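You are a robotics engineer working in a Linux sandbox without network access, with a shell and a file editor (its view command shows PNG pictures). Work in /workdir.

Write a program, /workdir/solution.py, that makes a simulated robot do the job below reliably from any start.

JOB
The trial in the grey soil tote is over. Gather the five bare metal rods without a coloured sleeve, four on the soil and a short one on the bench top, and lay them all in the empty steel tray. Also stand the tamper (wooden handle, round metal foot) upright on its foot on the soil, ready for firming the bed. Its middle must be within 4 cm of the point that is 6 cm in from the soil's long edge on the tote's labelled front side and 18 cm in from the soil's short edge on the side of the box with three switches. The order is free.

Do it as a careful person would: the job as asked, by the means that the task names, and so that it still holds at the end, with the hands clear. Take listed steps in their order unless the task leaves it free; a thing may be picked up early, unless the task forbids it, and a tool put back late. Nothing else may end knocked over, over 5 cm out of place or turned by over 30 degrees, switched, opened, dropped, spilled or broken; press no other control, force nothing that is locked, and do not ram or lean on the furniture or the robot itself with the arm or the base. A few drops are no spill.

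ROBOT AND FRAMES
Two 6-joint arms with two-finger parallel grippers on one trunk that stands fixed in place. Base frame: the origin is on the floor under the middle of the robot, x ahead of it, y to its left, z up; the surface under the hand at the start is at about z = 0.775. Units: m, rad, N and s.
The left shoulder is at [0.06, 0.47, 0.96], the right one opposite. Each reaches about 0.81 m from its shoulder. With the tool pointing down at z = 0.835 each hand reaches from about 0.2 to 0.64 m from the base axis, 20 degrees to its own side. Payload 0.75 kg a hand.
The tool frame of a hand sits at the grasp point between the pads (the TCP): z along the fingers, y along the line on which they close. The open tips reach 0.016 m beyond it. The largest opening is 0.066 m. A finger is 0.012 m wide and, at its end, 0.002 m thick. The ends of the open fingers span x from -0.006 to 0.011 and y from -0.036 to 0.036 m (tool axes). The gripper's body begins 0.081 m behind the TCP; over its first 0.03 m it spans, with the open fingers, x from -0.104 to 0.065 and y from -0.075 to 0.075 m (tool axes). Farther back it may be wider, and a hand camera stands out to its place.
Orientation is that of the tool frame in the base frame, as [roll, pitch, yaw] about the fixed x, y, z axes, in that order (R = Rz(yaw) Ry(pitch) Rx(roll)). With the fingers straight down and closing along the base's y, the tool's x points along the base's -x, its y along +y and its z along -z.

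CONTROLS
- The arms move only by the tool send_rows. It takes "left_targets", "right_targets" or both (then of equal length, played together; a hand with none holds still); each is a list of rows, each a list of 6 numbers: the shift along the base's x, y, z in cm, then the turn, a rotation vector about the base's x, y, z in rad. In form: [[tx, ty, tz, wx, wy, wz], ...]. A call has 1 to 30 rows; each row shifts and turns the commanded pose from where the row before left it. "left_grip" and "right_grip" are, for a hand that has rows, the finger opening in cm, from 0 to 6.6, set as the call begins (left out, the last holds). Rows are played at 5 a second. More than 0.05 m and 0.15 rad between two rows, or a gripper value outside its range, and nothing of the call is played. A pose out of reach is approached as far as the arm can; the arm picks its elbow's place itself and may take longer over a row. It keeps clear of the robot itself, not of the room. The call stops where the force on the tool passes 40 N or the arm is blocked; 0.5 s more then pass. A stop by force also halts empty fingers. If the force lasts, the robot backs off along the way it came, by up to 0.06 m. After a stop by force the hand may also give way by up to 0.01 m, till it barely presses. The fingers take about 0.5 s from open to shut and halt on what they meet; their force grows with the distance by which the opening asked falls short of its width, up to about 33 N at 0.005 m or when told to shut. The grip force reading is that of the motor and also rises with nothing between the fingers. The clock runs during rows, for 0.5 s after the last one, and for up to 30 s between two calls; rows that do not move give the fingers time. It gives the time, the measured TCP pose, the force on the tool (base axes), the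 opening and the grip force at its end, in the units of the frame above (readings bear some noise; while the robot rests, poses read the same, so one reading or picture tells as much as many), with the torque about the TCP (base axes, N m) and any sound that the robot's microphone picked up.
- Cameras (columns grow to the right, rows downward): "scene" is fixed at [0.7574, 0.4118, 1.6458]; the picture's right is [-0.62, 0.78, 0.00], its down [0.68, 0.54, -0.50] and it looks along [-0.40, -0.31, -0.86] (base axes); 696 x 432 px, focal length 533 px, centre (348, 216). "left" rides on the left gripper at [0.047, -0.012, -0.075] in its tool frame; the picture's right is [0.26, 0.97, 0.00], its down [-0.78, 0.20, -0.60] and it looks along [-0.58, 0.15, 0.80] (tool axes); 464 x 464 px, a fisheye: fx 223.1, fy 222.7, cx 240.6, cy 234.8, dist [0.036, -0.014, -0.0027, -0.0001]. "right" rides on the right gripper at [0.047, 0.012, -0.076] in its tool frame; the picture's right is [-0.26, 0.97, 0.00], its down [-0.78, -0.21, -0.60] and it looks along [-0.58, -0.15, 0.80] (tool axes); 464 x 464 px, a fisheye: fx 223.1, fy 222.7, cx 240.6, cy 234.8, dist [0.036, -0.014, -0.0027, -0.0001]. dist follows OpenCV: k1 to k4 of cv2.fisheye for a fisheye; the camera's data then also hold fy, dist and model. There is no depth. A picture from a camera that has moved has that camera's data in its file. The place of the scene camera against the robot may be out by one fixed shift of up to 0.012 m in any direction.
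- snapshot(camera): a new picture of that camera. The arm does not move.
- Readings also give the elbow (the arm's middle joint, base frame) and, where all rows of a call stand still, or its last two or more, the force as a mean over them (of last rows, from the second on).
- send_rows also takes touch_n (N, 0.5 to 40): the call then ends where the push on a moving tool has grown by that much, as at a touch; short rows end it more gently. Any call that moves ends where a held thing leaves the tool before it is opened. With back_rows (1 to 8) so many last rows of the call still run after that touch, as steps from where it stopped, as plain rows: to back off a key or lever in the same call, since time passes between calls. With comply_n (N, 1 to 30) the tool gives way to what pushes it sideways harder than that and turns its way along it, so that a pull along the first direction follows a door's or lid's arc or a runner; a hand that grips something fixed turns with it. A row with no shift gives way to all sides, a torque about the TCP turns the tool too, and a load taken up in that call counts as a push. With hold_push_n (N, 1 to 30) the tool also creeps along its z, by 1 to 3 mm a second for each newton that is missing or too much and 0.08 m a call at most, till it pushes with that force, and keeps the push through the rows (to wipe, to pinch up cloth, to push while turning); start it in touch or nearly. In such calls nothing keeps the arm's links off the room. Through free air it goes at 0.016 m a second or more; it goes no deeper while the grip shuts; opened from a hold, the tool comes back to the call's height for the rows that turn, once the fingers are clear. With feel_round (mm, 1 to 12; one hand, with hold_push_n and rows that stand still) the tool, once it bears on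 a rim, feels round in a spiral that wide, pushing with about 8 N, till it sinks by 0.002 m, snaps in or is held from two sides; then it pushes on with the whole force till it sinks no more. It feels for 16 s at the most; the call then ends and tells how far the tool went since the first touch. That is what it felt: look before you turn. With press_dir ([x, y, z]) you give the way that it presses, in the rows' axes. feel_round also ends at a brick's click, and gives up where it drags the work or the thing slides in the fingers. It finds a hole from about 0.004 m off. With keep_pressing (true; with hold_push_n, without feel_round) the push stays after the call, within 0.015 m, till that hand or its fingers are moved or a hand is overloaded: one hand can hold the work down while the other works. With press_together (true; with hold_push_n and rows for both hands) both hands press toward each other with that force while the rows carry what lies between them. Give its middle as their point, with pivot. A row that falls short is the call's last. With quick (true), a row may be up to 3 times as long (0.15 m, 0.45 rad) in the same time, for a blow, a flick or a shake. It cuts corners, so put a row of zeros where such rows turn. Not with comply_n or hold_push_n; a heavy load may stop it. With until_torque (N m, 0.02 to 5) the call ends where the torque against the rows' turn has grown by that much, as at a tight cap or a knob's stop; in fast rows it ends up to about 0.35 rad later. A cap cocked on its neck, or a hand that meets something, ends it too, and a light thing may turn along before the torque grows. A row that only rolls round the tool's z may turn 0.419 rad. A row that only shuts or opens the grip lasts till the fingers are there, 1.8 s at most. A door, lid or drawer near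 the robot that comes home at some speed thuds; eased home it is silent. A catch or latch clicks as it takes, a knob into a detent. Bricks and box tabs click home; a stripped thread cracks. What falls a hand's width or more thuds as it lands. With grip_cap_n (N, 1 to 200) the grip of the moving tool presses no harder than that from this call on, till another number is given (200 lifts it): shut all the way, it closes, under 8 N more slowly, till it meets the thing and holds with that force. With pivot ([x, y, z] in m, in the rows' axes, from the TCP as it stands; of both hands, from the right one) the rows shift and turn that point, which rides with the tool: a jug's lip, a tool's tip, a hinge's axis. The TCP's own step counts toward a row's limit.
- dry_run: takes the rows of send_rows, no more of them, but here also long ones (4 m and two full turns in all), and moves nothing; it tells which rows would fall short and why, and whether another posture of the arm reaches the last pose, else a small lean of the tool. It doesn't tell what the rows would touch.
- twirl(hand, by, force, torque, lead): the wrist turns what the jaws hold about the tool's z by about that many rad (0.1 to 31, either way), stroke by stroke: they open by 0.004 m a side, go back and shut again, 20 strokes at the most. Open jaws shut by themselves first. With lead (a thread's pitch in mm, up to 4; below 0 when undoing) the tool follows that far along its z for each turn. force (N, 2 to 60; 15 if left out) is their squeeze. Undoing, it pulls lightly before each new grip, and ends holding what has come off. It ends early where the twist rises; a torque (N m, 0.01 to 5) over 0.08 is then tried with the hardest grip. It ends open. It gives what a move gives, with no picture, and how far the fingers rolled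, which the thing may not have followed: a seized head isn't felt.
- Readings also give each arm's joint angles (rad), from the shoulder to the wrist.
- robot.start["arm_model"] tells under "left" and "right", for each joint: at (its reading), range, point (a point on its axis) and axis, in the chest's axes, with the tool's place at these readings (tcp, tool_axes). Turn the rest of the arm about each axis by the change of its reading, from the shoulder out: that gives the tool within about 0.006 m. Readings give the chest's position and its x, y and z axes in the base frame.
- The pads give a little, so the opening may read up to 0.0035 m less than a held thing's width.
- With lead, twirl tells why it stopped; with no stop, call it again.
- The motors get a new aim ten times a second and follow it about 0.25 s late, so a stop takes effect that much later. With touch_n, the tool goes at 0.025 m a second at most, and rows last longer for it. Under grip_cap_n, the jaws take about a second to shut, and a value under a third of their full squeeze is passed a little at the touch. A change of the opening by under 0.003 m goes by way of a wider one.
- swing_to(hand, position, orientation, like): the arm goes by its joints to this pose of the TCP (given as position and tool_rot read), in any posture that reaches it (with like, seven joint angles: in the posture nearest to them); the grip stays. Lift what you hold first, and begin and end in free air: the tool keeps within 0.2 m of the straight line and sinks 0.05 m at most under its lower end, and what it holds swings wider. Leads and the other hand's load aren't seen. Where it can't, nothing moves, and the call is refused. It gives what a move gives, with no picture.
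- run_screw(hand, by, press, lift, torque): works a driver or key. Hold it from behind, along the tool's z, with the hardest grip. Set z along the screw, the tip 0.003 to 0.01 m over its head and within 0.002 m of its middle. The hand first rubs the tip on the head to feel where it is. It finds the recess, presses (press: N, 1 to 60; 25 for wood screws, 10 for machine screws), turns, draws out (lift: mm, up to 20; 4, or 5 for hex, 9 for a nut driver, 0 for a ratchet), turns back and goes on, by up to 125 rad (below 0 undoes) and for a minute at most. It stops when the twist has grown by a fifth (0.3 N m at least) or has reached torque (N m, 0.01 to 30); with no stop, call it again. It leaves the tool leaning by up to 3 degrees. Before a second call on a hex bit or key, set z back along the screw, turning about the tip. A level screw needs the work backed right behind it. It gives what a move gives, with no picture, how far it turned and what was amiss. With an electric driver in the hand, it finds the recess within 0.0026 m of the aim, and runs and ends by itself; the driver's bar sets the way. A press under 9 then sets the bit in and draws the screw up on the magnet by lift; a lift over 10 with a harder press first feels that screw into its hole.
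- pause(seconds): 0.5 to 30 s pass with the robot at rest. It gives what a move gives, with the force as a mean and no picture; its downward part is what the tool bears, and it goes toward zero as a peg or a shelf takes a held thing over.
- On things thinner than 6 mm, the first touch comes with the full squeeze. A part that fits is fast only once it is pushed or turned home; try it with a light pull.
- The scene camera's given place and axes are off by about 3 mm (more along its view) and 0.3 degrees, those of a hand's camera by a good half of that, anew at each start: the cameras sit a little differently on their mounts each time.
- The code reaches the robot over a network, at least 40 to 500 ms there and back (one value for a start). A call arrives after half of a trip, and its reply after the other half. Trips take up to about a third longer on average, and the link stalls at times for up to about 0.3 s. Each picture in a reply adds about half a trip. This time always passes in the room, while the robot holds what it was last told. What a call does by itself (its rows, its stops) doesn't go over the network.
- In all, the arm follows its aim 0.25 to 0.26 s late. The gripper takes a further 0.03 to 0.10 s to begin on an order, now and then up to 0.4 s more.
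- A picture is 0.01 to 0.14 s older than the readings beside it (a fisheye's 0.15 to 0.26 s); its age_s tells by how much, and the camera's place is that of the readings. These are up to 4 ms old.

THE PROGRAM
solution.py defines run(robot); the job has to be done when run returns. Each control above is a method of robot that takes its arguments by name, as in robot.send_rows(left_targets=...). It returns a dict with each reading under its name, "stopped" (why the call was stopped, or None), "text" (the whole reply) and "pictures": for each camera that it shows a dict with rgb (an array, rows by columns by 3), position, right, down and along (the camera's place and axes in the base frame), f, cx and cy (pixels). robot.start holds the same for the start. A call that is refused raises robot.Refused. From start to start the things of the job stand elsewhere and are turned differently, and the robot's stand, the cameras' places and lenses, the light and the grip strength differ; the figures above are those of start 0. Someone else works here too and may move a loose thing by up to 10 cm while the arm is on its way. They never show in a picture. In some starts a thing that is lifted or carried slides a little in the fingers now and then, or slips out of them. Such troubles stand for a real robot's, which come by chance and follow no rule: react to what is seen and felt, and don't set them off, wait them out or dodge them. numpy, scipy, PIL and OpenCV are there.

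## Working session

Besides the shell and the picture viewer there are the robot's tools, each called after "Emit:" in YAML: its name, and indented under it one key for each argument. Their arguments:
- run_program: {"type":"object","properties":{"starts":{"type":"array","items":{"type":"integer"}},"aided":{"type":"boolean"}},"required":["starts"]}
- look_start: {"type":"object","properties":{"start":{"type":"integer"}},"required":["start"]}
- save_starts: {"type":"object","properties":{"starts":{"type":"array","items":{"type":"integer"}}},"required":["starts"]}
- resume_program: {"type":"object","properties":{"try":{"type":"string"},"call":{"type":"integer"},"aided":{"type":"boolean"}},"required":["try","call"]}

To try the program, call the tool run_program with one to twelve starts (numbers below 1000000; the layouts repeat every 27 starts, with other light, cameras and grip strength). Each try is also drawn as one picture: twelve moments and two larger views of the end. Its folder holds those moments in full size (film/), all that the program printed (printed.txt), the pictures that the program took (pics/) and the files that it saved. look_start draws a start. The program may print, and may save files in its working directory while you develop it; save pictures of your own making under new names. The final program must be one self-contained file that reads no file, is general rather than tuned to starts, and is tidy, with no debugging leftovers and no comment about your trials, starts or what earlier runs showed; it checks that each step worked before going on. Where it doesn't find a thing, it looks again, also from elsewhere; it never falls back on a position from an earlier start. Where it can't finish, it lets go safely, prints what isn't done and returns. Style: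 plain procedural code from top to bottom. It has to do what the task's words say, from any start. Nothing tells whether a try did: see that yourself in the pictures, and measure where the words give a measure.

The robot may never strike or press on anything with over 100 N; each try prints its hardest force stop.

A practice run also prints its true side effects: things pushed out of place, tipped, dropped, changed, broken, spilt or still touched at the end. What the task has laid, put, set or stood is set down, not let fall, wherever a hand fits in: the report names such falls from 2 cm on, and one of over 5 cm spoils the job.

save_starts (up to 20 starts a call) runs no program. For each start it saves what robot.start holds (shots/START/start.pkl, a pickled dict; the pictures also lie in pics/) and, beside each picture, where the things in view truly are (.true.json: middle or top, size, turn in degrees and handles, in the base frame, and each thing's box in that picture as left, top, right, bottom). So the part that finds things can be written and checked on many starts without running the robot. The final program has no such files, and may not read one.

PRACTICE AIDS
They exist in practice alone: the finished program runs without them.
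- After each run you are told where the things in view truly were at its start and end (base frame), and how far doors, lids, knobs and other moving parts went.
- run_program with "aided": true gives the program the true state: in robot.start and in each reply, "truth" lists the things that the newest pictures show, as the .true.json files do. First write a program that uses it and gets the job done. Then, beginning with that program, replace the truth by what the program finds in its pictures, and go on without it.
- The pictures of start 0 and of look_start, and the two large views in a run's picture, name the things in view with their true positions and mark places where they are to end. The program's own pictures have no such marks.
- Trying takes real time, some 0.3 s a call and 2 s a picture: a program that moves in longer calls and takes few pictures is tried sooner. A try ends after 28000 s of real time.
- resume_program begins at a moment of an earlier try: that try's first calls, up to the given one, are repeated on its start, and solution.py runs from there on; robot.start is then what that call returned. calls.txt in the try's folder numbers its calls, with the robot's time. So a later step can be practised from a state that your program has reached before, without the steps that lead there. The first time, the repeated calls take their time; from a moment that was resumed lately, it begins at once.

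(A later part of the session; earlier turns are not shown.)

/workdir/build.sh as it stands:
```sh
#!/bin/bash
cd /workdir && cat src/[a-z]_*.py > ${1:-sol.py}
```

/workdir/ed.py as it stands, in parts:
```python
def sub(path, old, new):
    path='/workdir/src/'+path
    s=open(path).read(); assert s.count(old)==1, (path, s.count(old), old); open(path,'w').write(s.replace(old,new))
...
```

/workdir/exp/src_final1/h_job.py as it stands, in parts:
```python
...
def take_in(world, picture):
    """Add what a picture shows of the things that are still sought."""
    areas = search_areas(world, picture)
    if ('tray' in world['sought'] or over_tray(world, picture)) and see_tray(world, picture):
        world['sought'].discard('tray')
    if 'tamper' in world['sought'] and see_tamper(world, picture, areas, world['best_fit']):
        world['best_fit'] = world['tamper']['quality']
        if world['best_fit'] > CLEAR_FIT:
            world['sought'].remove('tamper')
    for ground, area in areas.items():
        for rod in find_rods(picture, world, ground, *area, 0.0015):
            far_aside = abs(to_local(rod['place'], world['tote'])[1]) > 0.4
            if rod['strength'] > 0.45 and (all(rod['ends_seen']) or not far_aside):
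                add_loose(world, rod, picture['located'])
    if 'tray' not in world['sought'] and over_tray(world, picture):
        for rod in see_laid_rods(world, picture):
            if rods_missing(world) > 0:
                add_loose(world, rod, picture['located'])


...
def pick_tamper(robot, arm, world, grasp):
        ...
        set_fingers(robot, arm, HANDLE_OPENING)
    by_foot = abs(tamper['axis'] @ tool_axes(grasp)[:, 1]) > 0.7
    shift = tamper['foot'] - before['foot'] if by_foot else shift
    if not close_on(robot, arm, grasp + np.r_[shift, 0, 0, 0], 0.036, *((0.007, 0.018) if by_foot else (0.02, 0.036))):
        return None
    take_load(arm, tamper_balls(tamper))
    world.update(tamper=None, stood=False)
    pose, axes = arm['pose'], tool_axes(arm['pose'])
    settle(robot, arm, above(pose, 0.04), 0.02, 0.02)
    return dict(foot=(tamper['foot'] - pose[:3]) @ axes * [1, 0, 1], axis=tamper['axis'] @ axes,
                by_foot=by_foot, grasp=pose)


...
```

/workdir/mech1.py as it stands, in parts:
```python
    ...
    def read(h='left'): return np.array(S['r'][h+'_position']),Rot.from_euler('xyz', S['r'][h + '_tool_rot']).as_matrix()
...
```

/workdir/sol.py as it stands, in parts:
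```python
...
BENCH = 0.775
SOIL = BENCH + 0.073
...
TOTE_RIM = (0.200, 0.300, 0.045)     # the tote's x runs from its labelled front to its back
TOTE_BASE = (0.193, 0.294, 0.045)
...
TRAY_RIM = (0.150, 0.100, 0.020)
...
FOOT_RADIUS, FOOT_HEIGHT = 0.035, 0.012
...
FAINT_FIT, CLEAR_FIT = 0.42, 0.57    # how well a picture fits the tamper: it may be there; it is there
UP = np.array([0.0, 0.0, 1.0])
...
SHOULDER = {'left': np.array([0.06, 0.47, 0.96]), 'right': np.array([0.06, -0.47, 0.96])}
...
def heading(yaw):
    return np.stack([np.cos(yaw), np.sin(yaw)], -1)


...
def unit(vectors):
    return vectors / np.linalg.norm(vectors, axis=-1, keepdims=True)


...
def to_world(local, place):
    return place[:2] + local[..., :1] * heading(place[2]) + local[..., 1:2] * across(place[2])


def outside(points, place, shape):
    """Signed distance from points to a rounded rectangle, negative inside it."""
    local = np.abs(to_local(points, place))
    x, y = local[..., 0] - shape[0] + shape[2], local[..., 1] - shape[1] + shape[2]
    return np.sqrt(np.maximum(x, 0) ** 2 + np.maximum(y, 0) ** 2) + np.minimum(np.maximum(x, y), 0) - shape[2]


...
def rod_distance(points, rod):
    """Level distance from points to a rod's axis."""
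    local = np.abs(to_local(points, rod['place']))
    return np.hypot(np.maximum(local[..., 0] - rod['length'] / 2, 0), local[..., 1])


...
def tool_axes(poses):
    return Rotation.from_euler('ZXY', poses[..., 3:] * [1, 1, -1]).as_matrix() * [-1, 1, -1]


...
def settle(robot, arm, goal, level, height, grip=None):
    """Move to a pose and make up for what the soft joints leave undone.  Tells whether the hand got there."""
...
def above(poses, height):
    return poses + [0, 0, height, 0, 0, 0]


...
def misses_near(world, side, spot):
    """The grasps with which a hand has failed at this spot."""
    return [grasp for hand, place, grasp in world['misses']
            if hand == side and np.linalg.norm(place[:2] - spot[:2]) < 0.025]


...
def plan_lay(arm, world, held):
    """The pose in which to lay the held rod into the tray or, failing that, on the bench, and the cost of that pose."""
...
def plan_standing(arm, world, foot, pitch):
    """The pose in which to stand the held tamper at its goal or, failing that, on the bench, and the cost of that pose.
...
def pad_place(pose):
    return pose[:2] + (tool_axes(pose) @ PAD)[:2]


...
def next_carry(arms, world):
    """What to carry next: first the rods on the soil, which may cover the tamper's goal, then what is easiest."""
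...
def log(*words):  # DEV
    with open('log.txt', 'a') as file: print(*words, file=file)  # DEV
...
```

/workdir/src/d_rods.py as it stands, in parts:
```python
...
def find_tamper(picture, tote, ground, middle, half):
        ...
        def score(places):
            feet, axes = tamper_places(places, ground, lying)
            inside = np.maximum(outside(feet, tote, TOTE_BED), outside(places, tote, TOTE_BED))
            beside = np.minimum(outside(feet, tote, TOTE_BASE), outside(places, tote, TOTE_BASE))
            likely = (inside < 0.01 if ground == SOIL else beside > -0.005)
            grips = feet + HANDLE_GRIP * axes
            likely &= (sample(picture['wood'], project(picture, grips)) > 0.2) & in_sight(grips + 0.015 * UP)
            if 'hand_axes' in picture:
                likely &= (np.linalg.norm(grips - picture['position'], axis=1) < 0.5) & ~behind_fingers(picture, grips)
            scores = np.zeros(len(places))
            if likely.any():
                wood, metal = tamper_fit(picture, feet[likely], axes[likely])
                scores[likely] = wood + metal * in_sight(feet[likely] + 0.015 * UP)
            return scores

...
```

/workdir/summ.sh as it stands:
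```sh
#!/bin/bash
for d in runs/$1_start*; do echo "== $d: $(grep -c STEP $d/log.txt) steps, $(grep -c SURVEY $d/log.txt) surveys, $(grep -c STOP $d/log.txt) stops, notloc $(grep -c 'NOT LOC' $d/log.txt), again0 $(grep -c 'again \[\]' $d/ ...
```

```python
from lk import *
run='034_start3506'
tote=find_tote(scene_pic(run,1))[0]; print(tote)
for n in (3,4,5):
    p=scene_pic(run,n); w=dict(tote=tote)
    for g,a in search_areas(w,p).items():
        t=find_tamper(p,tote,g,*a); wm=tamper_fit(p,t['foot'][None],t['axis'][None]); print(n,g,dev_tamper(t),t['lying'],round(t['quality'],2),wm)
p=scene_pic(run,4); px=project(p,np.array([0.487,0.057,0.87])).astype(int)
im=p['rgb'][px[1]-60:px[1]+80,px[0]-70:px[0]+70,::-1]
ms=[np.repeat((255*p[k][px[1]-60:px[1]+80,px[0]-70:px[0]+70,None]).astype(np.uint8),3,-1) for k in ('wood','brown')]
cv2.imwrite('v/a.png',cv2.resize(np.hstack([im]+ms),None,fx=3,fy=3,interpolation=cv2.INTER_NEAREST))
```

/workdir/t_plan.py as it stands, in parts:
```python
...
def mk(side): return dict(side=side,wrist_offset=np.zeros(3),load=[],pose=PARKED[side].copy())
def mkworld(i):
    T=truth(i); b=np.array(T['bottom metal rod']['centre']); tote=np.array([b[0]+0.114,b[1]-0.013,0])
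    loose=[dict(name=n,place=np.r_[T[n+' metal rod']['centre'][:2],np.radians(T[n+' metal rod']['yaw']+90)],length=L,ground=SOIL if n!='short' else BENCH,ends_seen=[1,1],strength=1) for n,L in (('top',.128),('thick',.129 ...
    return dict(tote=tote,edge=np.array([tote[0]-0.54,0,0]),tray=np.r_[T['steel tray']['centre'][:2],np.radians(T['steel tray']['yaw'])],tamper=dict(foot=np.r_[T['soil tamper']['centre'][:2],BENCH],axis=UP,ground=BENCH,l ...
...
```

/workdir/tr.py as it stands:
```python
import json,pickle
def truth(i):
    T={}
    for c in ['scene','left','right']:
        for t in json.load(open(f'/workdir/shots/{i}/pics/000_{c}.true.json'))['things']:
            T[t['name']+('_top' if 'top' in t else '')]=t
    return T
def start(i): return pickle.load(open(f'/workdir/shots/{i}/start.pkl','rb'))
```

View /workdir/v/a.png

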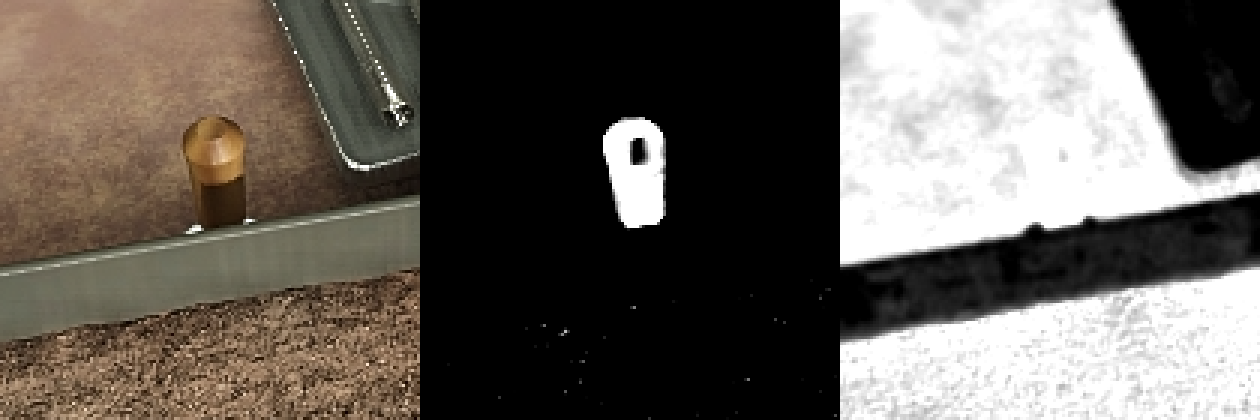

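```bash
cd /workdir; python - <<'EOF'
from ed import sub
sub('d_rods.py', """            likely = (inside < 0.01 if ground == SOIL else beside > -0.005)
""", """            likely = (-inside if ground == SOIL else beside) > (0 if lying else FOOT_RADIUS) - 0.01
""")
sub('h_job.py', """        world['best_fit'] = world['tamper']['quality']
        if world['best_fit'] > CLEAR_FIT:
""", """        missed_there = any(misses_near(world, side, world['tamper']['foot']) for side in SHOULDER)
        doubtful = missed_there and 'hand_axes' not in picture
        world['best_fit'] = FAINT_FIT + 0.01 if doubtful else world['tamper']['quality']
        if world['best_fit'] > CLEAR_FIT:
""")
sub('h_job.py', """    settle(robot, arm, above(pose, 0.04), 0.02, 0.02)
""", """    from_wall = np.clip(FOOT_RADIUS + 0.025 - outside(tamper['foot'], world['tote'], TOTE_RIM), 0, 0.025)
    away = (tamper['ground'] == BENCH) * from_wall * unit(tamper['foot'][:2] - world['tote'][:2])
    settle(robot, arm, pose + np.r_[away, 0.04, 0, 0, 0], 0.02, 0.02)
""")
EOF
./build.sh; python t_ghost.py; cat t_plan.py | head -50; sed -n 150,156p runs/034_start3506/calls.txt
```

```text
[0.737 0.147 0.   ]
3 0.848 ([673. 399. 885.] [ 0.31 -0.94 -0.16]) True 0.25 (array([0.006], dtype=float32), array([0.24], dtype=float32))
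3 0.775 ([478.  62. 775.] [0. 0. 1.]) False 0.55 (array([0.55], dtype=float32), array([0.133], dtype=float32))
4 0.848 ([673. 402. 885.] [ 0.33 -0.93 -0.16]) True 0.25 (array([-0.001], dtype=float32), array([0.255], dtype=float32))
4 0.775 ([481.  61. 775.] [0. 0. 1.]) False 0.55 (array([0.549], dtype=float32), array([0.104], dtype=float32))
5 0.848 ([679. 406. 885.] [ 0.26 -0.95 -0.16]) True 0.24 (array([0.003], dtype=float32), array([0.242], dtype=float32))
5 0.775 ([481.  61. 775.] [0. 0. 1.]) False 0.55 (array([0.55], dtype=float32), array([0.104], dtype=float32))
import sys,time
import numpy as np
from tr import *
exec(open('sol.py').read())
np.set_printoptions(suppress=True,linewidth=200,precision=2)
def mk(side): return dict(side=side,wrist_offset=np.zeros(3),load=[],pose=PARKED[side].copy())
def mkworld(i):
    T=truth(i); b=np.array(T['bottom metal rod']['centre']); tote=np.array([b[0]+0.114,b[1]-0.013,0])
    loose=[dict(name=n,place=np.r_[T[n+' metal rod']['centre'][:2],np.radians(T[n+' metal rod']['yaw']+90)],length=L,ground=SOIL if n!='short' else BENCH,ends_seen=[1,1],strength=1) for n,L in (('top',.128),('thick',.129),('long',.146),('bottom',.136),('short',.112))]
    return dict(tote=tote,edge=np.array([tote[0]-0.54,0,0]),tray=np.r_[T['steel tray']['centre'][:2],np.radians(T['steel tray']['yaw'])],tamper=dict(foot=np.r_[T['soil tamper']['centre'][:2],BENCH],axis=UP,ground=BENCH,lying=False),laid=[],loose=loose,misses=[],sought=set())
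if __name__=='__main__':
  for i in map(int,sys.argv[1:]):
    world=mkworld(i); arms={s:mk(s) for s in ('left','right')}; o=''; t0=time.time()
    for _ in range(8):
        way=next_carry(arms,world)
        if way is None: break
        side,th=way['side'],way['thing']
        arm=arms[side]
        if th is world['tamper']:
            g,c=plan_tamper_grasp(arm,world); foot=(th['foot']-g[:3])@tool_axes(g); world['tamper']=None
            s,c2=plan_standing(arm,world,foot,g[5]); f=s[:3]+tool_axes(s)@foot
            world['tamper']=dict(foot=f,axis=UP,ground=f[2],lying=False)
            o+=' | TAM %s p%.1f c%.1f L%.3f>%.3f %s'%(side[0],g[5],c,posture(arm,above(g,.05))[0],posture(arm,above(s,.07))[0],'' if f[2]>0.8 else f)
        else:
            g,c=plan_rod_grasp(arm,world,th,opening_for(world,th)); world['loose']=[r for r in world['loose'] if r is not th]
            held=dict(length=th['length'],pitch=g[5],shift=(pad_place(g)-th['place'][:2])@heading(g[3]))
            l,c2=plan_lay(arm,world,held); m=pad_place(l)-held['shift']*heading(l[3])
            intray=outside(m,world['tray'],TRAY_RIM)<0
            world['laid' if intray else 'loose'].append(dict(th,place=np.r_[m,l[3]]))
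            o+=' | %s %s c%.1f'%(th['name'][:3],side[0],c)+(' r%.2f p%.2f L%.3f'%(g[4],g[5],posture(arm,g)[0]) if th['name']=='short' else '')+' >%d y%d c%.1f'%(1000*to_local(m,world['tray'])[0],np.degrees(l[3]),c2)+('' if intray else ' BENCH%s'%m)
    print(i,o,'%.0fs'%(time.time()-t0),flush=True)
150 258.6 s send_rows
151 259.6 s pause
152 259.7 s snapshot
153 263.8 s send_rows
154 264.9 s pause
155 265.0 s snapshot
156 269.2 s send_rows
```

```bash
cd /workdir; ./build.sh solution.py
```

```text
(no output)
```

Emit:
resume_program:
  try: "034_start3506"
  call: 155
  aided: true

```text
start 3506: the program ran to its end; ended at 334 s after 41 calls; force stops 0; side effects: none; picture: runs/036_start3506/film.png
truly, at the start (base frame, m): top metal rod middle [0.622, 0.305, 0.856], turned -87.0 degrees; steel tray top [0.328, 0.272, 0.778], turned -82.0 degrees; thick metal rod middle [0.625, 0.251, 0.857], turned -92.0 degrees; long metal rod middle [0.631, 0.19, 0.858], turned -86.0 degrees; bottom metal rod middle [0.626, 0.157, 0.857], turned -91.0 degrees; short metal rod middle [0.394, -0.017, 0.785], turned -90.0 degrees; soil tamper middle [0.393, 0.058, 0.842], turned 175.0 degrees; near soil patch top [0.605, 0.26, 0.848], turned -90.0 degrees; steel tray middle [0.328, 0.272, 0.787], turned -82.0 degrees
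truly, at the end (base frame, m): top metal rod middle [0.328, 0.292, 0.789], turned 88.0 degrees; steel tray top [0.327, 0.272, 0.778], turned -82.0 degrees; thick metal rod middle [0.311, 0.362, 0.791], turned 97.0 degrees; long metal rod middle [0.333, 0.218, 0.791], turned 97.0 degrees; bottom metal rod middle [0.336, 0.17, 0.789], turned 97.0 degrees; short metal rod middle [0.321, 0.335, 0.789], turned -83.0 degrees; soil tamper middle [0.612, 0.256, 0.914], turned -162.0 degrees; near soil patch top [0.605, 0.26, 0.848], turned -90.0 degrees; steel tray middle [0.327, 0.272, 0.787], turned -82.0 degrees
truly, parts that move: high spot switch turns from -18 (shut) to 18 (open) degrees: 18 at the start, 18 to 18 on the way, 18 at the end
Done: the rods lie in the tray and the tamper stands on the soil.
```

```bash
cd /workdir; d=$(ls -d runs/036*); grep -v "TRUE.*rod\|TRUE hand\|TRUE soil probe" $d/log.txt | cut -c1-170 | head -70
```

```text
          TRUE soil tamper [487.  57. 843. 174.   0.]
          TRUE steel tray [327. 272. 787. -82.   0.]
drops {}
  266.2 r n2 [ 272 -551 1081] [0 0 0] L0.394 F [ 7 -4  8] g66.0   
  270.1 l n16 [ 272  577 1084] [ 0 -1  0] L0.402 F [ 2 -1 -6] g65.6   
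   tote [0.737 0.147 0.   ] 0.63
   tray [ 0.321  0.273 -1.415] 0.66
   tray [ 0.322  0.274 -1.425] 0.66
   tamper ([481.  61. 775.] [0. 0. 1.]) 0.775 0.55
   in tray ['(293 365 6 L125 w0 s0.83 yy g0.778)', '(311 293 0 L125 w0 s0.75 yy g0.778)', '(303 218 6 L125 w0 s0.70 yy g0.778)', '(342 173 9 L125 w0 s0.68 yy g0.778)', '(
  278.8 l n11 [ 359  276 1052] [ 0  1 -5] L0.473 F [-14   9  -9] g65.6   
      look1 off [-2.2  3.2  0.4] slack [ 3.  -0.2  1.3] (102, 103) 
   tray [ 0.322  0.274 -1.43 ] 0.61
   tamper ([770. 303. 848.] [0. 0. 1.]) 0.848 0.07
   in tray ['(312 366 6 L125 w0 s0.88 yy g0.778)', '(331 295 3 L125 w0 s0.78 yy g0.778)', '(348 222 6 L125 w0 s0.78 yy g0.778)', '(316 337 6 L125 w0 s0.74 yy g0.778)', '(
  285.5 l n15 [ 526  321 1050] [86 -3 -4] L0.560 F [-24   7 -11] g65.6   
      look2 off [-2.5  2.9 -0.7] slack [2.7 0.4 1.2] (147, 151) 
   tamper ([ 524. -157.  848.] [0. 0. 1.]) 0.848 0.0
  290.5 l n10 [ 379   86 1048] [87 -2 -6] L0.562 F [-17  19 -11] g65.6   
      look3 off [-0.8  0.9 -0.1] slack [2.4 0.4 1.2] (156, 167) 
   tamper ([481.  58. 775.] [0. 0. 1.]) 0.775 0.75
STEP left tamper [ 0.484  0.055  0.872 -0.774  0.     0.4  ] 0.1
  298.1 l n21 [469  67 976] [-44   3  19] L0.548 F [-1  1  5] g65.6   
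      look4 off [-2.9 -0.4  0. ] slack [ 2.2 -0.   1.4] (102, 113) 
   tamper ([481.  60. 775.] [0. 0. 1.]) 0.775 0.84
  301.5 l n5 [485  57 910] [-45   0  23] L0.533 F [ 3 -3  6] g65.6   
  303.2 l n6 [485  58 870] [-45   0  23] L0.523 F [ 4 -4  7] g65.6   
   down [ 0.2  0.8 -2.7 -8.7  0.5  6.6]
  304.9 l n2 [484  59 868] [-45   0  23] L0.522 F [-2  2  7] g29.1   
  306.3 l n4 [476  64 871] [-45   0  19] L0.527 F [ -1   1 -13] g29.1   
          TRUE soil tamper [477.  62. 846. 175.   2.]
  307.7 l n4 [482  55 908] [-45   0  23] L0.533 F [  0   2 -12] g29.1   
          TRUE soil tamper [484.  52. 883. 175.   1.]
   stand [ 0.605  0.261  0.941 -0.366  0.     0.402] 0.0 [ 0.039 -0.     0.084] [-0.39 -0.   -0.92]
  309.8 l n7 [ 487   48 1033] [-44   0  27] L0.569 F [ -2   2 -12] g29.1   
          TRUE soil tamper [ 492.   45. 1007.  176.    6.]
  312.7 l n12 [ 602  264 1037] [-21   0  26] L0.559 F [14 -5  6] g29.1   
          TRUE soil tamper [ 607.  261. 1012. -161.    4.]
  313.9 l n3 [ 604  263 1018] [-21   0  24] L0.559 F [-12   4  -4] g29.1   
          TRUE soil tamper [ 608.  261.  993. -161.    2.]
      look5 off [-3.7  0.5 -1.7] slack [2.4 0.2 1.2] (112, 127) 
  317.0 l n4 [606 261 975] [-21   0  23] L0.546 F [ 5 -1  6] g29.1   
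          TRUE soil tamper [ 610.  258.  951. -162.    2.]
  321.0 l n17 [608 260 937] [-22   0  24] L0.533 F [12 -4 10] g29.1 HP  
          TRUE soil tamper [ 612.  256.  914. -162.    1.]
   down [  3.2  -1.5  -4.  -12.3  -1.8  21.6]
  321.8 l n1 [608 260 937] [-22   0  24] L0.533 F [ 6 -1  6] g29.1   
  322.9 l n3 [605 261 935] [-22   0  23] L0.532 F [-2  2  2] g66.2   
  324.5 l n5 [605 261 988] [-21   0  22] L0.557 F [-11   4  -8] g66.2   
      look6 off [-2.9  0.3 -1.7] slack [2.4 0.5 1.4] (106, 114) 
   tamper ([607. 257. 848.] [0. 0. 1.]) 0.848 0.83
SURVEY
  327.6 l n3 [ 609  259 1036] [-21   0  26] L0.564 F [-4  2 -9] g66.2   
  331.2 l n15 [ 293  561 1102] [ 0 -1  3] L0.421 F [11  3  5] g66.2   
  332.4 l n3 [ 291  558 1075] [-1 -1  1] L0.401 F [11  6  8] g66.2   
  333.4 l n2 [ 270  578 1080] [0 0 0] L0.400 F [10  4  4] g66.2   
   tray [ 0.322  0.274 -1.428] 0.66
   tamper ([609. 260. 848.] [0. 0. 1.]) 0.848 0.85
   in tray ['(293 365 6 L125 w0 s0.81 yy g0.778)', '(308 293 0 L125 w0 s0.74 yy g0.778)', '(308 219 6 L125 w0 s0.69 yy g0.778)', '(311 338 9 L125 w0 s0.67 yy g0.778)', '(
```

```bash
cd /workdir; python - <<'EOF'
import glob,re,numpy as np
n=0
for d in sorted(glob.glob('runs/0*')):
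    try: L=open(d+'/log.txt').read().split('\n')
    except: continue
    if not any('TRUE' in l for l in L): continue
    n+=1; last={}; held=False
    for i,l in enumerate(L):
        m=re.match(r'\s+TRUE (.*?) \[(.*)\]',l)
        if m:
            v=np.array(m.group(2).split(),float); k=m.group(1)
            if k in last and abs(v[2]-last[k][2])<3 and np.hypot(*(v-last[k])[:2])>35 and abs(v[2]-first[k][2])<3 and np.hypot(*(last[k]-first[k])[:2])<8: print(d,k,last[k],v)
            if k not in last: first=dict(first if last else {},**{k:v})
            last[k]=v
print(n)
EOF
cat > t_moved.py <<'EOF'
from t_plan import *
rng=np.random.default_rng(int(sys.argv[1])); bad=0; n=0
for i in range(27):
    for trial in range(int(sys.argv[2])):
        world=mkworld(i); world['stood']=False; arms={s:mk(s) for s in ('left','right')}
        short=world['loose'][-1]; world['loose']=[short]; world['laid']=[dict(place=np.r_[to_world(np.array([a,0]),world['tray']),world['tray'][2]+np.pi/2],length=.13,seen=True) for a in (-0.096,-0.048,0,0.048)]
        while True:
            d=rng.uniform(0.06,0.1)*heading(rng.uniform(0,7)); f=world['tamper']['foot'][:2]+d
            if outside(f,world['tote'],TOTE_BASE)>0.037 and outside(f,world['tray'],TRAY_RIM)>0.037 and rod_distance(f,short)>0.047 and f[0]>world['edge'][0]+0.02: break
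        world['tamper']['foot'][:2]=f; o=''; ok=False
        for _ in range(7):
            way=next_carry(arms,world)
            if way is None: ok=not world['loose'] and world['stood']; break
            side,th,g=way['side'],way['thing'],way['grasp']; arm=arms[side]
            if th is world['tamper']:
                foot=(th['foot']-g[:3])@tool_axes(g); world['tamper']=None
                s,c2=plan_standing(arm,world,foot,g[5]); f2=s[:3]+tool_axes(s)@foot
                world['tamper']=dict(foot=f2,axis=UP,ground=SOIL if f2[2]>0.8 else BENCH,lying=False); world['stood']=f2[2]>0.8
                o+=' | TAM %s c%.1f %.1f'%(side[0],way['cost'],c2)
            else:
                world['loose']=[]; held=dict(length=th['length'],pitch=g[5],shift=(pad_place(g)-th['place'][:2])@heading(g[3]))
                l,c2=plan_lay(arm,world,held); m=pad_place(l)-held['shift']*heading(l[3]); intray=outside(m,world['tray'],TRAY_RIM)<0
                world['laid' if intray else 'loose'].append(dict(th,place=np.r_[m,l[3]],seen=True)); o+=' | rod %s c%.1f %.1f'%(side[0],way['cost'],c2)
        n+=1; bad+=not ok
        if not ok or o.count('|')>2 or ' r ' in o: print(i,f,'OK' if ok else 'FAIL',o,flush=True)
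print(n,bad)
EOF
(timeout 550 python t_moved.py 1 4 > o1 &  timeout 550 python t_moved.py 2 4 > o2; wait); cat o1 o2 | cut -c1-150 | awk '/FAIL/ || NF==2 {print; next} {k++; if (k<=14) print} END {print k, "detours"}'
```

```text
runs/019_start10 soil tamper [ 374. -170.  842.  180.    0.] [ 307. -234.  843. -179.    0.]
runs/019_start20 soil tamper [ 334. -131.  842. -163.    0.] [ 315. -191.  843. -162.    0.]
runs/019_start4 soil tamper [ 261. -104.  842. -175.    0.] [ 307. -177.  843. -180.    0.]
runs/021_start37 short metal rod [394. -64. 785. -90.  90.] [ 394. -182.  785.  -91.   90.]
runs/025_start37 short metal rod [ 394. -182.  785.  -91.   90.] [ 390. -353.  785.   88.   90.]
runs/030_start1056 soil tamper [331. -60. 842. -80.   0.] [314.  24. 843. -79.   0.]
runs/031_start1054 soil tamper [ 363. -100.  842. -168.    0.] [ 358.  -40.  843. -168.    0.]
runs/035_start3506 soil tamper [393.  58. 842. 175.   0.] [441.  45. 842. 175.   0.]
80
8 [ 0.32 -0.27] OK  | rod l c0.6 0.9 | TAM r c6.0 5.8 | TAM l c0.1 0.0
12 [ 0.44 -0.22] OK  | rod l c0.6 0.1 | TAM r c5.8 5.8 | TAM l c0.1 0.0
12 [ 0.45 -0.2 ] OK  | rod l c0.6 0.1 | TAM r c5.8 5.8 | TAM l c0.1 0.0
24 [ 0.43 -0.25] OK  | rod l c0.4 0.9 | TAM r c6.0 5.9 | TAM l c0.3 0.1
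108 0
8 [ 0.37 -0.23] OK  | rod l c0.6 0.9 | TAM r c5.9 5.8 | TAM l c0.1 0.0
8 [ 0.26 -0.27] OK  | rod l c0.6 0.9 | TAM r c7.2 5.8 | TAM l c0.1 0.0
10 [ 0.37 -0.27] OK  | rod l c0.6 0.9 | TAM r c5.4 5.4 | TAM l c0.1 0.0
10 [ 0.44 -0.21] OK  | rod l c0.6 0.9 | TAM r c5.4 5.4 | TAM l c0.1 0.0
11 [ 0.4  -0.21] OK  | rod l c0.6 0.7 | TAM r c5.1 5.0 | TAM l c0.1 0.0
11 [ 0.43 -0.21] OK  | rod l c0.6 0.7 | TAM r c5.1 5.0 | TAM l c0.1 0.0
12 [ 0.4  -0.22] OK  | rod l c0.6 0.1 | TAM r c5.8 5.8 | TAM l c0.1 0.0
24 [ 0.36 -0.24] OK  | rod l c0.4 0.9 | TAM r c6.0 5.9 | TAM l c0.3 0.1
108 0
12 detours
```

Emit:
run_program:
  starts: [3506,1054,1056,4,10,20,2002,2012,2017,3708]
  aided: true

```text
start 3506: the program ran to its end; ended at 275 s after 167 calls; force stops 0; side effects: none; picture: runs/037_start3506/film.png
truly, at the start (base frame, m): top metal rod middle [0.622, 0.305, 0.856], turned -87.0 degrees; steel tray top [0.328, 0.272, 0.778], turned -82.0 degrees; thick metal rod middle [0.625, 0.251, 0.857], turned -92.0 degrees; long metal rod middle [0.631, 0.19, 0.858], turned -86.0 degrees; bottom metal rod middle [0.626, 0.157, 0.857], turned -91.0 degrees; short metal rod middle [0.394, -0.017, 0.785], turned -90.0 degrees; soil tamper middle [0.393, 0.058, 0.842], turned 175.0 degrees; near soil patch top [0.605, 0.26, 0.848], turned -90.0 degrees; steel tray middle [0.328, 0.272, 0.787], turned -82.0 degrees
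truly, at the end (base frame, m): top metal rod middle [0.327, 0.279, 0.789], turned -83.0 degrees; steel tray top [0.328, 0.27, 0.778], turned -82.0 degrees; thick metal rod middle [0.313, 0.367, 0.791], turned 97.0 degrees; long metal rod middle [0.316, 0.329, 0.791], turned 97.0 degrees; bottom metal rod middle [0.333, 0.215, 0.789], turned 98.0 degrees; short metal rod middle [0.34, 0.179, 0.789], turned -83.0 degrees; soil tamper middle [0.611, 0.259, 0.914], turned -155.0 degrees; near soil patch top [0.605, 0.26, 0.848], turned -90.0 degrees; steel tray middle [0.328, 0.27, 0.787], turned -82.0 degrees
truly, parts that move: high spot switch turns from -18 (shut) to 18 (open) degrees: 18 at the start, 18 to 18 on the way, 18 at the end; light bar switch turns from -18 (shut) to 18 (open) degrees: 18 at the start, 18 to 18 on the way, 18 at the end
Done: the rods lie in the tray and the tamper stands on the soil.

start 1054: the program ran to its end; ended at 303 s after 164 calls; force stops 0; side effects: none; picture: runs/037_start1054/film.png
truly, at the start (base frame, m): top metal rod middle [0.622, 0.306, 0.856], turned -87.0 degrees; steel tray top [0.363, 0.257, 0.778], turned -169.0 degrees; thick metal rod middle [0.625, 0.251, 0.857], turned -92.0 degrees; long metal rod middle [0.63, 0.19, 0.858], turned -86.0 degrees; bottom metal rod middle [0.626, 0.158, 0.857], turned -91.0 degrees; short metal rod middle [0.394, -0.017, 0.785], turned -90.0 degrees; soil tamper middle [0.363, -0.1, 0.842], turned -168.0 degrees; near soil patch top [0.605, 0.26, 0.848], turned -90.0 degrees; steel tray middle [0.363, 0.257, 0.787], turned -169.0 degrees
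truly, at the end (base frame, m): top metal rod middle [0.261, 0.224, 0.789], turned 19.0 degrees; steel tray top [0.366, 0.257, 0.778], turned -169.0 degrees; thick metal rod middle [0.319, 0.241, 0.791], turned -170.0 degrees; long metal rod middle [0.363, 0.257, 0.791], turned 10.0 degrees; bottom metal rod middle [0.412, 0.267, 0.789], turned 11.0 degrees; short metal rod middle [0.451, 0.276, 0.789], turned -169.0 degrees; soil tamper middle [0.604, 0.264, 0.914], turned -126.0 degrees; near soil patch top [0.605, 0.26, 0.848], turned -90.0 degrees; steel tray middle [0.366, 0.257, 0.787], turned -169.0 degrees
truly, parts that move: high spot switch turns from -18 (shut) to 18 (open) degrees: 18 at the start, 18 to 18 on the way, 18 at the end; light bar switch turns from -18 (shut) to 18 (open) degrees: 18 at the start, 18 to 18 on the way, 18 at the end
Done: the rods lie in the tray and the tamper stands on the soil.

start 1056: the program ran to its end; ended at 335 s after 177 calls; force stops 0; side effects: none; picture: runs/037_start1056/film.png
truly, at the start (base frame, m): top metal rod middle [0.672, 0.306, 0.856], turned -87.0 degrees; steel tray top [0.395, 0.267, 0.778], turned 19.0 degrees; thick metal rod middle [0.675, 0.251, 0.857], turned -92.0 degrees; long metal rod middle [0.68, 0.19, 0.858], turned -86.0 degrees; bottom metal rod middle [0.676, 0.158, 0.857], turned -91.0 degrees; short metal rod middle [0.444, -0.017, 0.785], turned -90.0 degrees; soil tamper middle [0.331, -0.06, 0.842], turned -80.0 degrees; near soil patch top [0.655, 0.26, 0.848], turned -90.0 degrees; steel tray middle [0.395, 0.267, 0.787], turned 19.0 degrees; sleeved rod middle [0.76, -0.47, 0.855], turned 60.0 degrees; sleeved rod middle [0.76, -0.35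, 0.855], turned -40.0 degrees
truly, at the end (base frame, m): top metal rod middle [0.309, 0.237, 0.789], turned 19.0 degrees; steel tray top [0.401, 0.269, 0.778], turned 19.0 degrees; thick metal rod middle [0.356, 0.254, 0.791], turned 18.0 degrees; long metal rod middle [0.399, 0.269, 0.791], turned 18.0 degrees; bottom metal rod middle [0.441, 0.283, 0.789], turned 20.0 degrees; short metal rod middle [0.472, 0.295, 0.789], turned -161.0 degrees; soil tamper middle [0.659, 0.246, 0.914], turned -35.0 degrees; near soil patch top [0.655, 0.26, 0.848], turned -90.0 degrees
truly, parts that move: high spot switch turns from -18 (shut) to 18 (open) degrees: 18 at the start, 18 to 18 on the way, 18 at the end
Done: the rods lie in the tray and the tamper stands on the soil.

start 4: the program ran to its end; ended at 282 s after 178 calls; force stops 0; side effects: none; picture: runs/037_start4/film.png
truly, at the start (base frame, m): top metal rod middle [0.622, 0.255, 0.856], turned -87.0 degrees; steel tray top [0.355, 0.115, 0.778], turned 10.0 degrees; thick metal rod middle [0.625, 0.201, 0.857], turned -92.0 degrees; long metal rod middle [0.63, 0.14, 0.858], turned -86.0 degrees; bottom metal rod middle [0.626, 0.107, 0.857], turned -91.0 degrees; short metal rod middle [0.394, -0.067, 0.785], turned -90.0 degrees; soil tamper middle [0.261, -0.104, 0.842], turned -175.0 degrees; near soil patch top [0.605, 0.21, 0.848], turned -90.0 degrees; steel tray middle [0.355, 0.115, 0.787], turned 10.0 degrees
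truly, at the end (base frame, m): top metal rod middle [0.252, 0.098, 0.789], turned -171.0 degrees; steel tray top [0.352, 0.118, 0.778], turned 10.0 degrees; thick metal rod middle [0.3, 0.106, 0.791], turned -172.0 degrees; long metal rod middle [0.338, 0.115, 0.791], turned 10.0 degrees; bottom metal rod middle [0.395, 0.126, 0.789], turned 9.0 degrees; short metal rod middle [0.436, 0.132, 0.789], turned -170.0 degrees; soil tamper middle [0.61, 0.215, 0.914], turned -125.0 degrees; near soil patch top [0.605, 0.21, 0.848], turned -90.0 degrees
truly, parts that move: high spot switch turns from -18 (shut) to 18 (open) degrees: 18 at the start, 18 to 18 on the way, 18 at the end; light bar switch turns from -18 (shut) to 18 (open) degrees: 18 at the start, 18 to 18 on the way, 18 at the end
Done: the rods lie in the tray and the tamper stands on the soil.

start 10: the program ran to its end; ended at 274 s after 170 calls; force stops 0; side effects: none; picture: runs/037_start10/film.png
truly, at the start (base frame, m): top metal rod middle [0.622, 0.255, 0.856], turned -87.0 degrees; steel tray top [0.343, 0.174, 0.778], turned -7.0 degrees; thick metal rod middle [0.625, 0.201, 0.857], turned -92.0 degrees; long metal rod middle [0.63, 0.14, 0.858], turned -86.0 degrees; bottom metal rod middle [0.626, 0.107, 0.857], turned -91.0 degrees; short metal rod middle [0.394, -0.064, 0.785], turned -90.0 degrees; soil tamper middle [0.374, -0.17, 0.842], turned 180.0 degrees; near soil patch top [0.605, 0.21, 0.848], turned -90.0 degrees; steel tray middle [0.343, 0.174, 0.787], turned -7.0 degrees
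truly, at the end (base frame, m): top metal rod middle [0.234, 0.186, 0.789], turned 170.0 degrees; steel tray top [0.346, 0.173, 0.778], turned -7.0 degrees; thick metal rod middle [0.287, 0.178, 0.791], turned 170.0 degrees; long metal rod middle [0.341, 0.173, 0.79], turned -8.0 degrees; bottom metal rod middle [0.388, 0.169, 0.789], turned -8.0 degrees; short metal rod middle [0.411, 0.163, 0.789], turned -8.0 degrees; soil tamper middle [0.605, 0.208, 0.914], turned -168.0 degrees; near soil patch top [0.605, 0.21, 0.848], turned -90.0 degrees
truly, parts that move: high spot switch turns from -18 (shut) to 18 (open) degrees: 18 at the start, 18 to 18 on the way, 18 at the end; light bar switch turns from -18 (shut) to 18 (open) degrees: 18 at the start, 18 to 18 on the way, 18 at the end
Done: the rods lie in the tray and the tamper stands on the soil.

start 20: the program ran to its end; ended at 285 s after 165 calls; force stops 0; side effects: none; picture: runs/037_start20/film.png
truly, at the start (base frame, m): top metal rod middle [0.672, 0.305, 0.856], turned -87.0 degrees; steel tray top [0.392, 0.271, 0.778], turned -162.0 degrees; thick metal rod middle [0.675, 0.251, 0.857], turned -92.0 degrees; long metal rod middle [0.681, 0.19, 0.858], turned -86.0 degrees; bottom metal rod middle [0.676, 0.157, 0.857], turned -91.0 degrees; short metal rod middle [0.444, -0.017, 0.785], turned -90.0 degrees; soil tamper middle [0.334, -0.131, 0.842], turned -163.0 degrees; near soil patch top [0.655, 0.26, 0.848], turned -90.0 degrees; steel tray middle [0.392, 0.271, 0.787], turned -162.0 degrees
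truly, at the end (base frame, m): top metal rod middle [0.299, 0.23, 0.789], turned 174.0 degrees; steel tray top [0.394, 0.271, 0.778], turned -161.0 degrees; thick metal rod middle [0.344, 0.256, 0.791], turned 19.0 degrees; long metal rod middle [0.386, 0.269, 0.791], turned 18.0 degrees; bottom metal rod middle [0.43, 0.286, 0.789], turned 21.0 degrees; short metal rod middle [0.483, 0.306, 0.789], turned -159.0 degrees; soil tamper middle [0.659, 0.264, 0.914], turned -115.0 degrees; near soil patch top [0.655, 0.26, 0.848], turned -90.0 degrees; steel tray middle [0.394, 0.271, 0.787], turned -161.0 degrees
truly, parts that move: high spot switch turns from -18 (shut) to 18 (open) degrees: 18 at the start, 18 to 18 on the way, 18 at the end; light bar switch turns from -18 (shut) to 18 (open) degrees: 18 at the start, 18 to 18 on the way, 18 at the end
Done: the rods lie in the tray and the tamper stands on the soil.

start 2002: the program ran to its end; ended at 302 s after 185 calls; force stops 1, the hardest at 40 N; side effects: none; picture: runs/037_start2002/film.png
truly, at the start (base frame, m): top metal rod middle [0.622, 0.255, 0.856], turned -87.0 degrees; steel tray top [0.355, 0.115, 0.778], turned 10.0 degrees; thick metal rod middle [0.625, 0.201, 0.857], turned -92.0 degrees; long metal rod middle [0.63, 0.14, 0.858], turned -86.0 degrees; bottom metal rod middle [0.626, 0.107, 0.857], turned -91.0 degrees; short metal rod middle [0.394, -0.067, 0.785], turned -90.0 degrees; soil tamper middle [0.261, -0.104, 0.842], turned -175.0 degrees; near soil patch top [0.605, 0.21, 0.848], turned -90.0 degrees; steel tray middle [0.355, 0.115, 0.787], turned 10.0 degrees
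truly, at the end (base frame, m): top metal rod middle [0.256, 0.096, 0.789], turned -172.0 degrees; steel tray top [0.359, 0.117, 0.778], turned 10.0 degrees; thick metal rod middle [0.304, 0.107, 0.791], turned -171.0 degrees; long metal rod middle [0.357, 0.117, 0.791], turned 10.0 degrees; bottom metal rod middle [0.402, 0.127, 0.789], turned 10.0 degrees; short metal rod middle [0.437, 0.126, 0.789], turned 10.0 degrees; soil tamper middle [0.61, 0.209, 0.914], turned -125.0 degrees; near soil patch top [0.605, 0.21, 0.848], turned -90.0 degrees
truly, parts that move: high spot switch turns from -18 (shut) to 18 (open) degrees: 18 at the start, 18 to 18 on the way, 18 at the end; light bar switch turns from -18 (shut) to 18 (open) degrees: 18 at the start, 18 to 18 on the way, 18 at the end
Done: the rods lie in the tray and the tamper stands on the soil.

start 2012: the program ran to its end; ended at 287 s after 166 calls; force stops 0; side effects: none; picture: runs/037_start2012/film.png
truly, at the start (base frame, m): top metal rod middle [0.622, 0.256, 0.856], turned -87.0 degrees; steel tray top [0.389, 0.187, 0.778], turned -175.0 degrees; thick metal rod middle [0.625, 0.201, 0.857], turned -92.0 degrees; long metal rod middle [0.63, 0.14, 0.858], turned -86.0 degrees; bottom metal rod middle [0.626, 0.108, 0.857], turned -91.0 degrees; short metal rod middle [0.394, -0.067, 0.785], turned -90.0 degrees; soil tamper middle [0.245, -0.073, 0.842], turned -108.0 degrees; near soil patch top [0.605, 0.21, 0.848], turned -90.0 degrees; steel tray middle [0.389, 0.187, 0.787], turned -175.0 degrees
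truly, at the end (base frame, m): top metal rod middle [0.283, 0.177, 0.789], turned -179.0 degrees; steel tray top [0.384, 0.188, 0.778], turned -175.0 degrees; thick metal rod middle [0.332, 0.178, 0.791], turned 5.0 degrees; long metal rod middle [0.381, 0.183, 0.791], turned 3.0 degrees; bottom metal rod middle [0.433, 0.189, 0.789], turned 4.0 degrees; soil tamper middle [0.613, 0.212, 0.914], turned -62.0 degrees; near soil patch top [0.605, 0.21, 0.848], turned -90.0 degrees
truly, parts that move: high spot switch turns from -18 (shut) to 18 (open) degrees: 18 at the start, 18 to 18 on the way, 18 at the end; light bar switch turns from -18 (shut) to 18 (open) degrees: 18 at the start, 18 to 18 on the way, 18 at the end
Done: the rods lie in the tray and the tamper stands on the soil.

start 2017: the program ran to its end; ended at 309 s after 177 calls; force stops 0; side effects: none; picture: runs/037_start2017/film.png
truly, at the start (base frame, m): top metal rod middle [0.622, 0.306, 0.856], turned -87.0 degrees; steel tray top [0.368, 0.167, 0.778], turned 29.0 degrees; thick metal rod middle [0.625, 0.251, 0.857], turned -92.0 degrees; long metal rod middle [0.63, 0.19, 0.858], turned -86.0 degrees; bottom metal rod middle [0.626, 0.158, 0.857], turned -91.0 degrees; short metal rod middle [0.394, -0.017, 0.785], turned -90.0 degrees; soil tamper middle [0.352, -0.085, 0.842], turned 162.0 degrees; near soil patch top [0.605, 0.26, 0.848], turned -90.0 degrees; steel tray middle [0.368, 0.167, 0.787], turned 29.0 degrees
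truly, at the end (base frame, m): top metal rod middle [0.448, 0.208, 0.789], turned -152.0 degrees; steel tray top [0.368, 0.167, 0.778], turned 29.0 degrees; thick metal rod middle [0.392, 0.18, 0.791], turned -154.0 degrees; long metal rod middle [0.332, 0.148, 0.79], turned 29.0 degrees; bottom metal rod middle [0.289, 0.123, 0.789], turned 28.0 degrees; short metal rod middle [0.361, 0.164, 0.789], turned -150.0 degrees; soil tamper middle [0.609, 0.26, 0.914], turned -157.0 degrees; near soil patch top [0.605, 0.26, 0.848], turned -90.0 degrees
truly, parts that move: high spot switch turns from -18 (shut) to 18 (open) degrees: 18 at the start, 18 to 18 on the way, 18 at the end; light bar switch turns from -18 (shut) to 18 (open) degrees: 18 at the start, 18 to 18 on the way, 18 at the end
Done: the rods lie in the tray and the tamper stands on the soil.

start 3708: the program ran to its end; ended at 348 s after 207 calls; force stops 1, the hardest at 40 N; side effects: none; picture: runs/037_start3708/film.png
truly, at the start (base frame, m): top metal rod middle [0.622, 0.306, 0.856], turned -87.0 degrees; steel tray top [0.37, 0.229, 0.778], turned -75.0 degrees; thick metal rod middle [0.625, 0.251, 0.857], turned -92.0 degrees; long metal rod middle [0.63, 0.19, 0.858], turned -86.0 degrees; bottom metal rod middle [0.626, 0.158, 0.857], turned -91.0 degrees; short metal rod middle [0.394, -0.017, 0.785], turned -90.0 degrees; soil tamper middle [0.303, -0.141, 0.842], turned -105.0 degrees; near soil patch top [0.605, 0.26, 0.848], turned -90.0 degrees; steel tray middle [0.37, 0.229, 0.787], turned -75.0 degrees
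truly, at the end (base frame, m): top metal rod middle [0.342, 0.33, 0.789], turned -74.0 degrees; steel tray top [0.375, 0.219, 0.778], turned -75.0 degrees; thick metal rod middle [0.349, 0.286, 0.791], turned -73.0 degrees; long metal rod middle [0.382, 0.217, 0.791], turned 105.0 degrees; bottom metal rod middle [0.386, 0.193, 0.789], turned -71.0 degrees; short metal rod middle [0.388, 0.157, 0.789], turned 106.0 degrees; soil tamper middle [0.61, 0.271, 0.915], turned -74.0 degrees; near soil patch top [0.605, 0.26, 0.848], turned -90.0 degrees
truly, parts that move: high spot switch turns from -18 (shut) to 18 (open) degrees: 18 at the start, 18 to 18 on the way, 18 at the end; light bar switch turns from -18 (shut) to 18 (open) degrees: 18 at the start, 18 to 18 on the way, 18 at the end
Done: the rods lie in the tray and the tamper stands on the soil.
```

```bash
cd /workdir; ./summ.sh 037; for d in runs/037_*; do echo $d; grep "TRUE soil tamper" $d/log.txt | head -3 | awk '{printf "%s ", $0}' | tr -s ' '; echo; done
```

```text
== runs/037_start10: 6 steps, 1 surveys, 0 stops, notloc 3, again0 0,    tote [0.745 0.101 0.002] 0.59 
== runs/037_start1054: 6 steps, 1 surveys, 0 stops, notloc 2, again0 0,    tote [0.734 0.152 0.005] 0.52 
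== runs/037_start1056: 6 steps, 1 surveys, 0 stops, notloc 0, again0 0,    tote [0.794 0.121 0.005] 0.46 
== runs/037_start20: 6 steps, 1 surveys, 0 stops, notloc 1, again0 0,    tote [0.781 0.146 0.   ] 0.51 
== runs/037_start2002: 6 steps, 1 surveys, 1 stops, notloc 3, again0 0,    tote [0.736 0.079 0.   ] 0.96 
228:  221.0 l n2 [400 -86 799] [  0 -11  26] L0.566 F [  6 -11   0] g25.4  STOP row 1 (left hand): the force on the tool passed its limit a 
== runs/037_start2012: 6 steps, 1 surveys, 0 stops, notloc 0, again0 0,    tote [0.737 0.093 0.002] 0.51 
== runs/037_start2017: 6 steps, 1 surveys, 0 stops, notloc 0, again0 0,    tote [0.741 0.146 0.002] 0.41 
== runs/037_start3506: 6 steps, 1 surveys, 0 stops, notloc 0, again0 0,    tote [0.737 0.147 0.   ] 0.59 
== runs/037_start3708: 6 steps, 1 surveys, 1 stops, notloc 0, again0 0,    tote [ 0.739  0.14  -0.002] 0.36 
268:  256.1 l n2 [400 -29 800] [ 0 -5 14] L0.559 F [ 3 -5  0] g14.5  STOP row 1 (left hand): the force on the tool passed its limit a 
== runs/037_start4: 6 steps, 1 surveys, 0 stops, notloc 2, again0 0,    tote [0.74  0.108 0.005] 0.46 
runs/037_start10
 TRUE soil tamper [ 374. -170. 842. 180. 0.] TRUE soil tamper [ 370. -171. 843. 179. 0.] TRUE soil tamper [ 368. -167. 850. 179. 1.] 
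runs/037_start1054
 TRUE soil tamper [ 363. -100. 842. -168. 0.] TRUE soil tamper [ 361. -98. 857. -168. 2.] TRUE soil tamper [ 362. -98. 871. -168. 1.] 
runs/037_start1056
 TRUE soil tamper [331. -60. 842. -80. 0.] TRUE soil tamper [388. -41. 843. -79. 0.] TRUE soil tamper [383. -42. 842. -80. 0.] 
runs/037_start20
 TRUE soil tamper [ 334. -131. 842. -163. 0.] TRUE soil tamper [ 332. -123. 845. -163. 1.] TRUE soil tamper [ 339. -134. 882. -163. 2.] 
runs/037_start2002
 TRUE soil tamper [ 261. -104. 842. -175. 0.] TRUE soil tamper [ 258. -94. 847. -175. 2.] TRUE soil tamper [ 263. -106. 879. -175. 2.] 
runs/037_start2012
 TRUE soil tamper [ 245. -73. 842. -108. 0.] TRUE soil tamper [ 242. -64. 848. -108. 2.] TRUE soil tamper [ 247. -75. 882. -108. 2.] 
runs/037_start2017
 TRUE soil tamper [352. -85. 842. 162. 0.] TRUE soil tamper [349. -86. 843. 162. 1.] TRUE soil tamper [348. -81. 855. 162. 3.] 
runs/037_start3506
 TRUE soil tamper [393. 58. 842. 175. 0.] TRUE soil tamper [388. 66. 850. 175. 1.] TRUE soil tamper [395. 54. 881. 175. 2.] 
runs/037_start3708
 TRUE soil tamper [ 303. -141. 842. -105. 0.] TRUE soil tamper [ 307. -140. 842. -105. 0.] TRUE soil tamper [ 303. -133. 844. -106. 2.] 
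runs/037_start4
 TRUE soil tamper [ 261. -104. 842. -175. 0.] TRUE soil tamper [ 257. -98. 849. -175. 2.] TRUE soil tamper [ 260. -104. 878. -175. 1.] 
```

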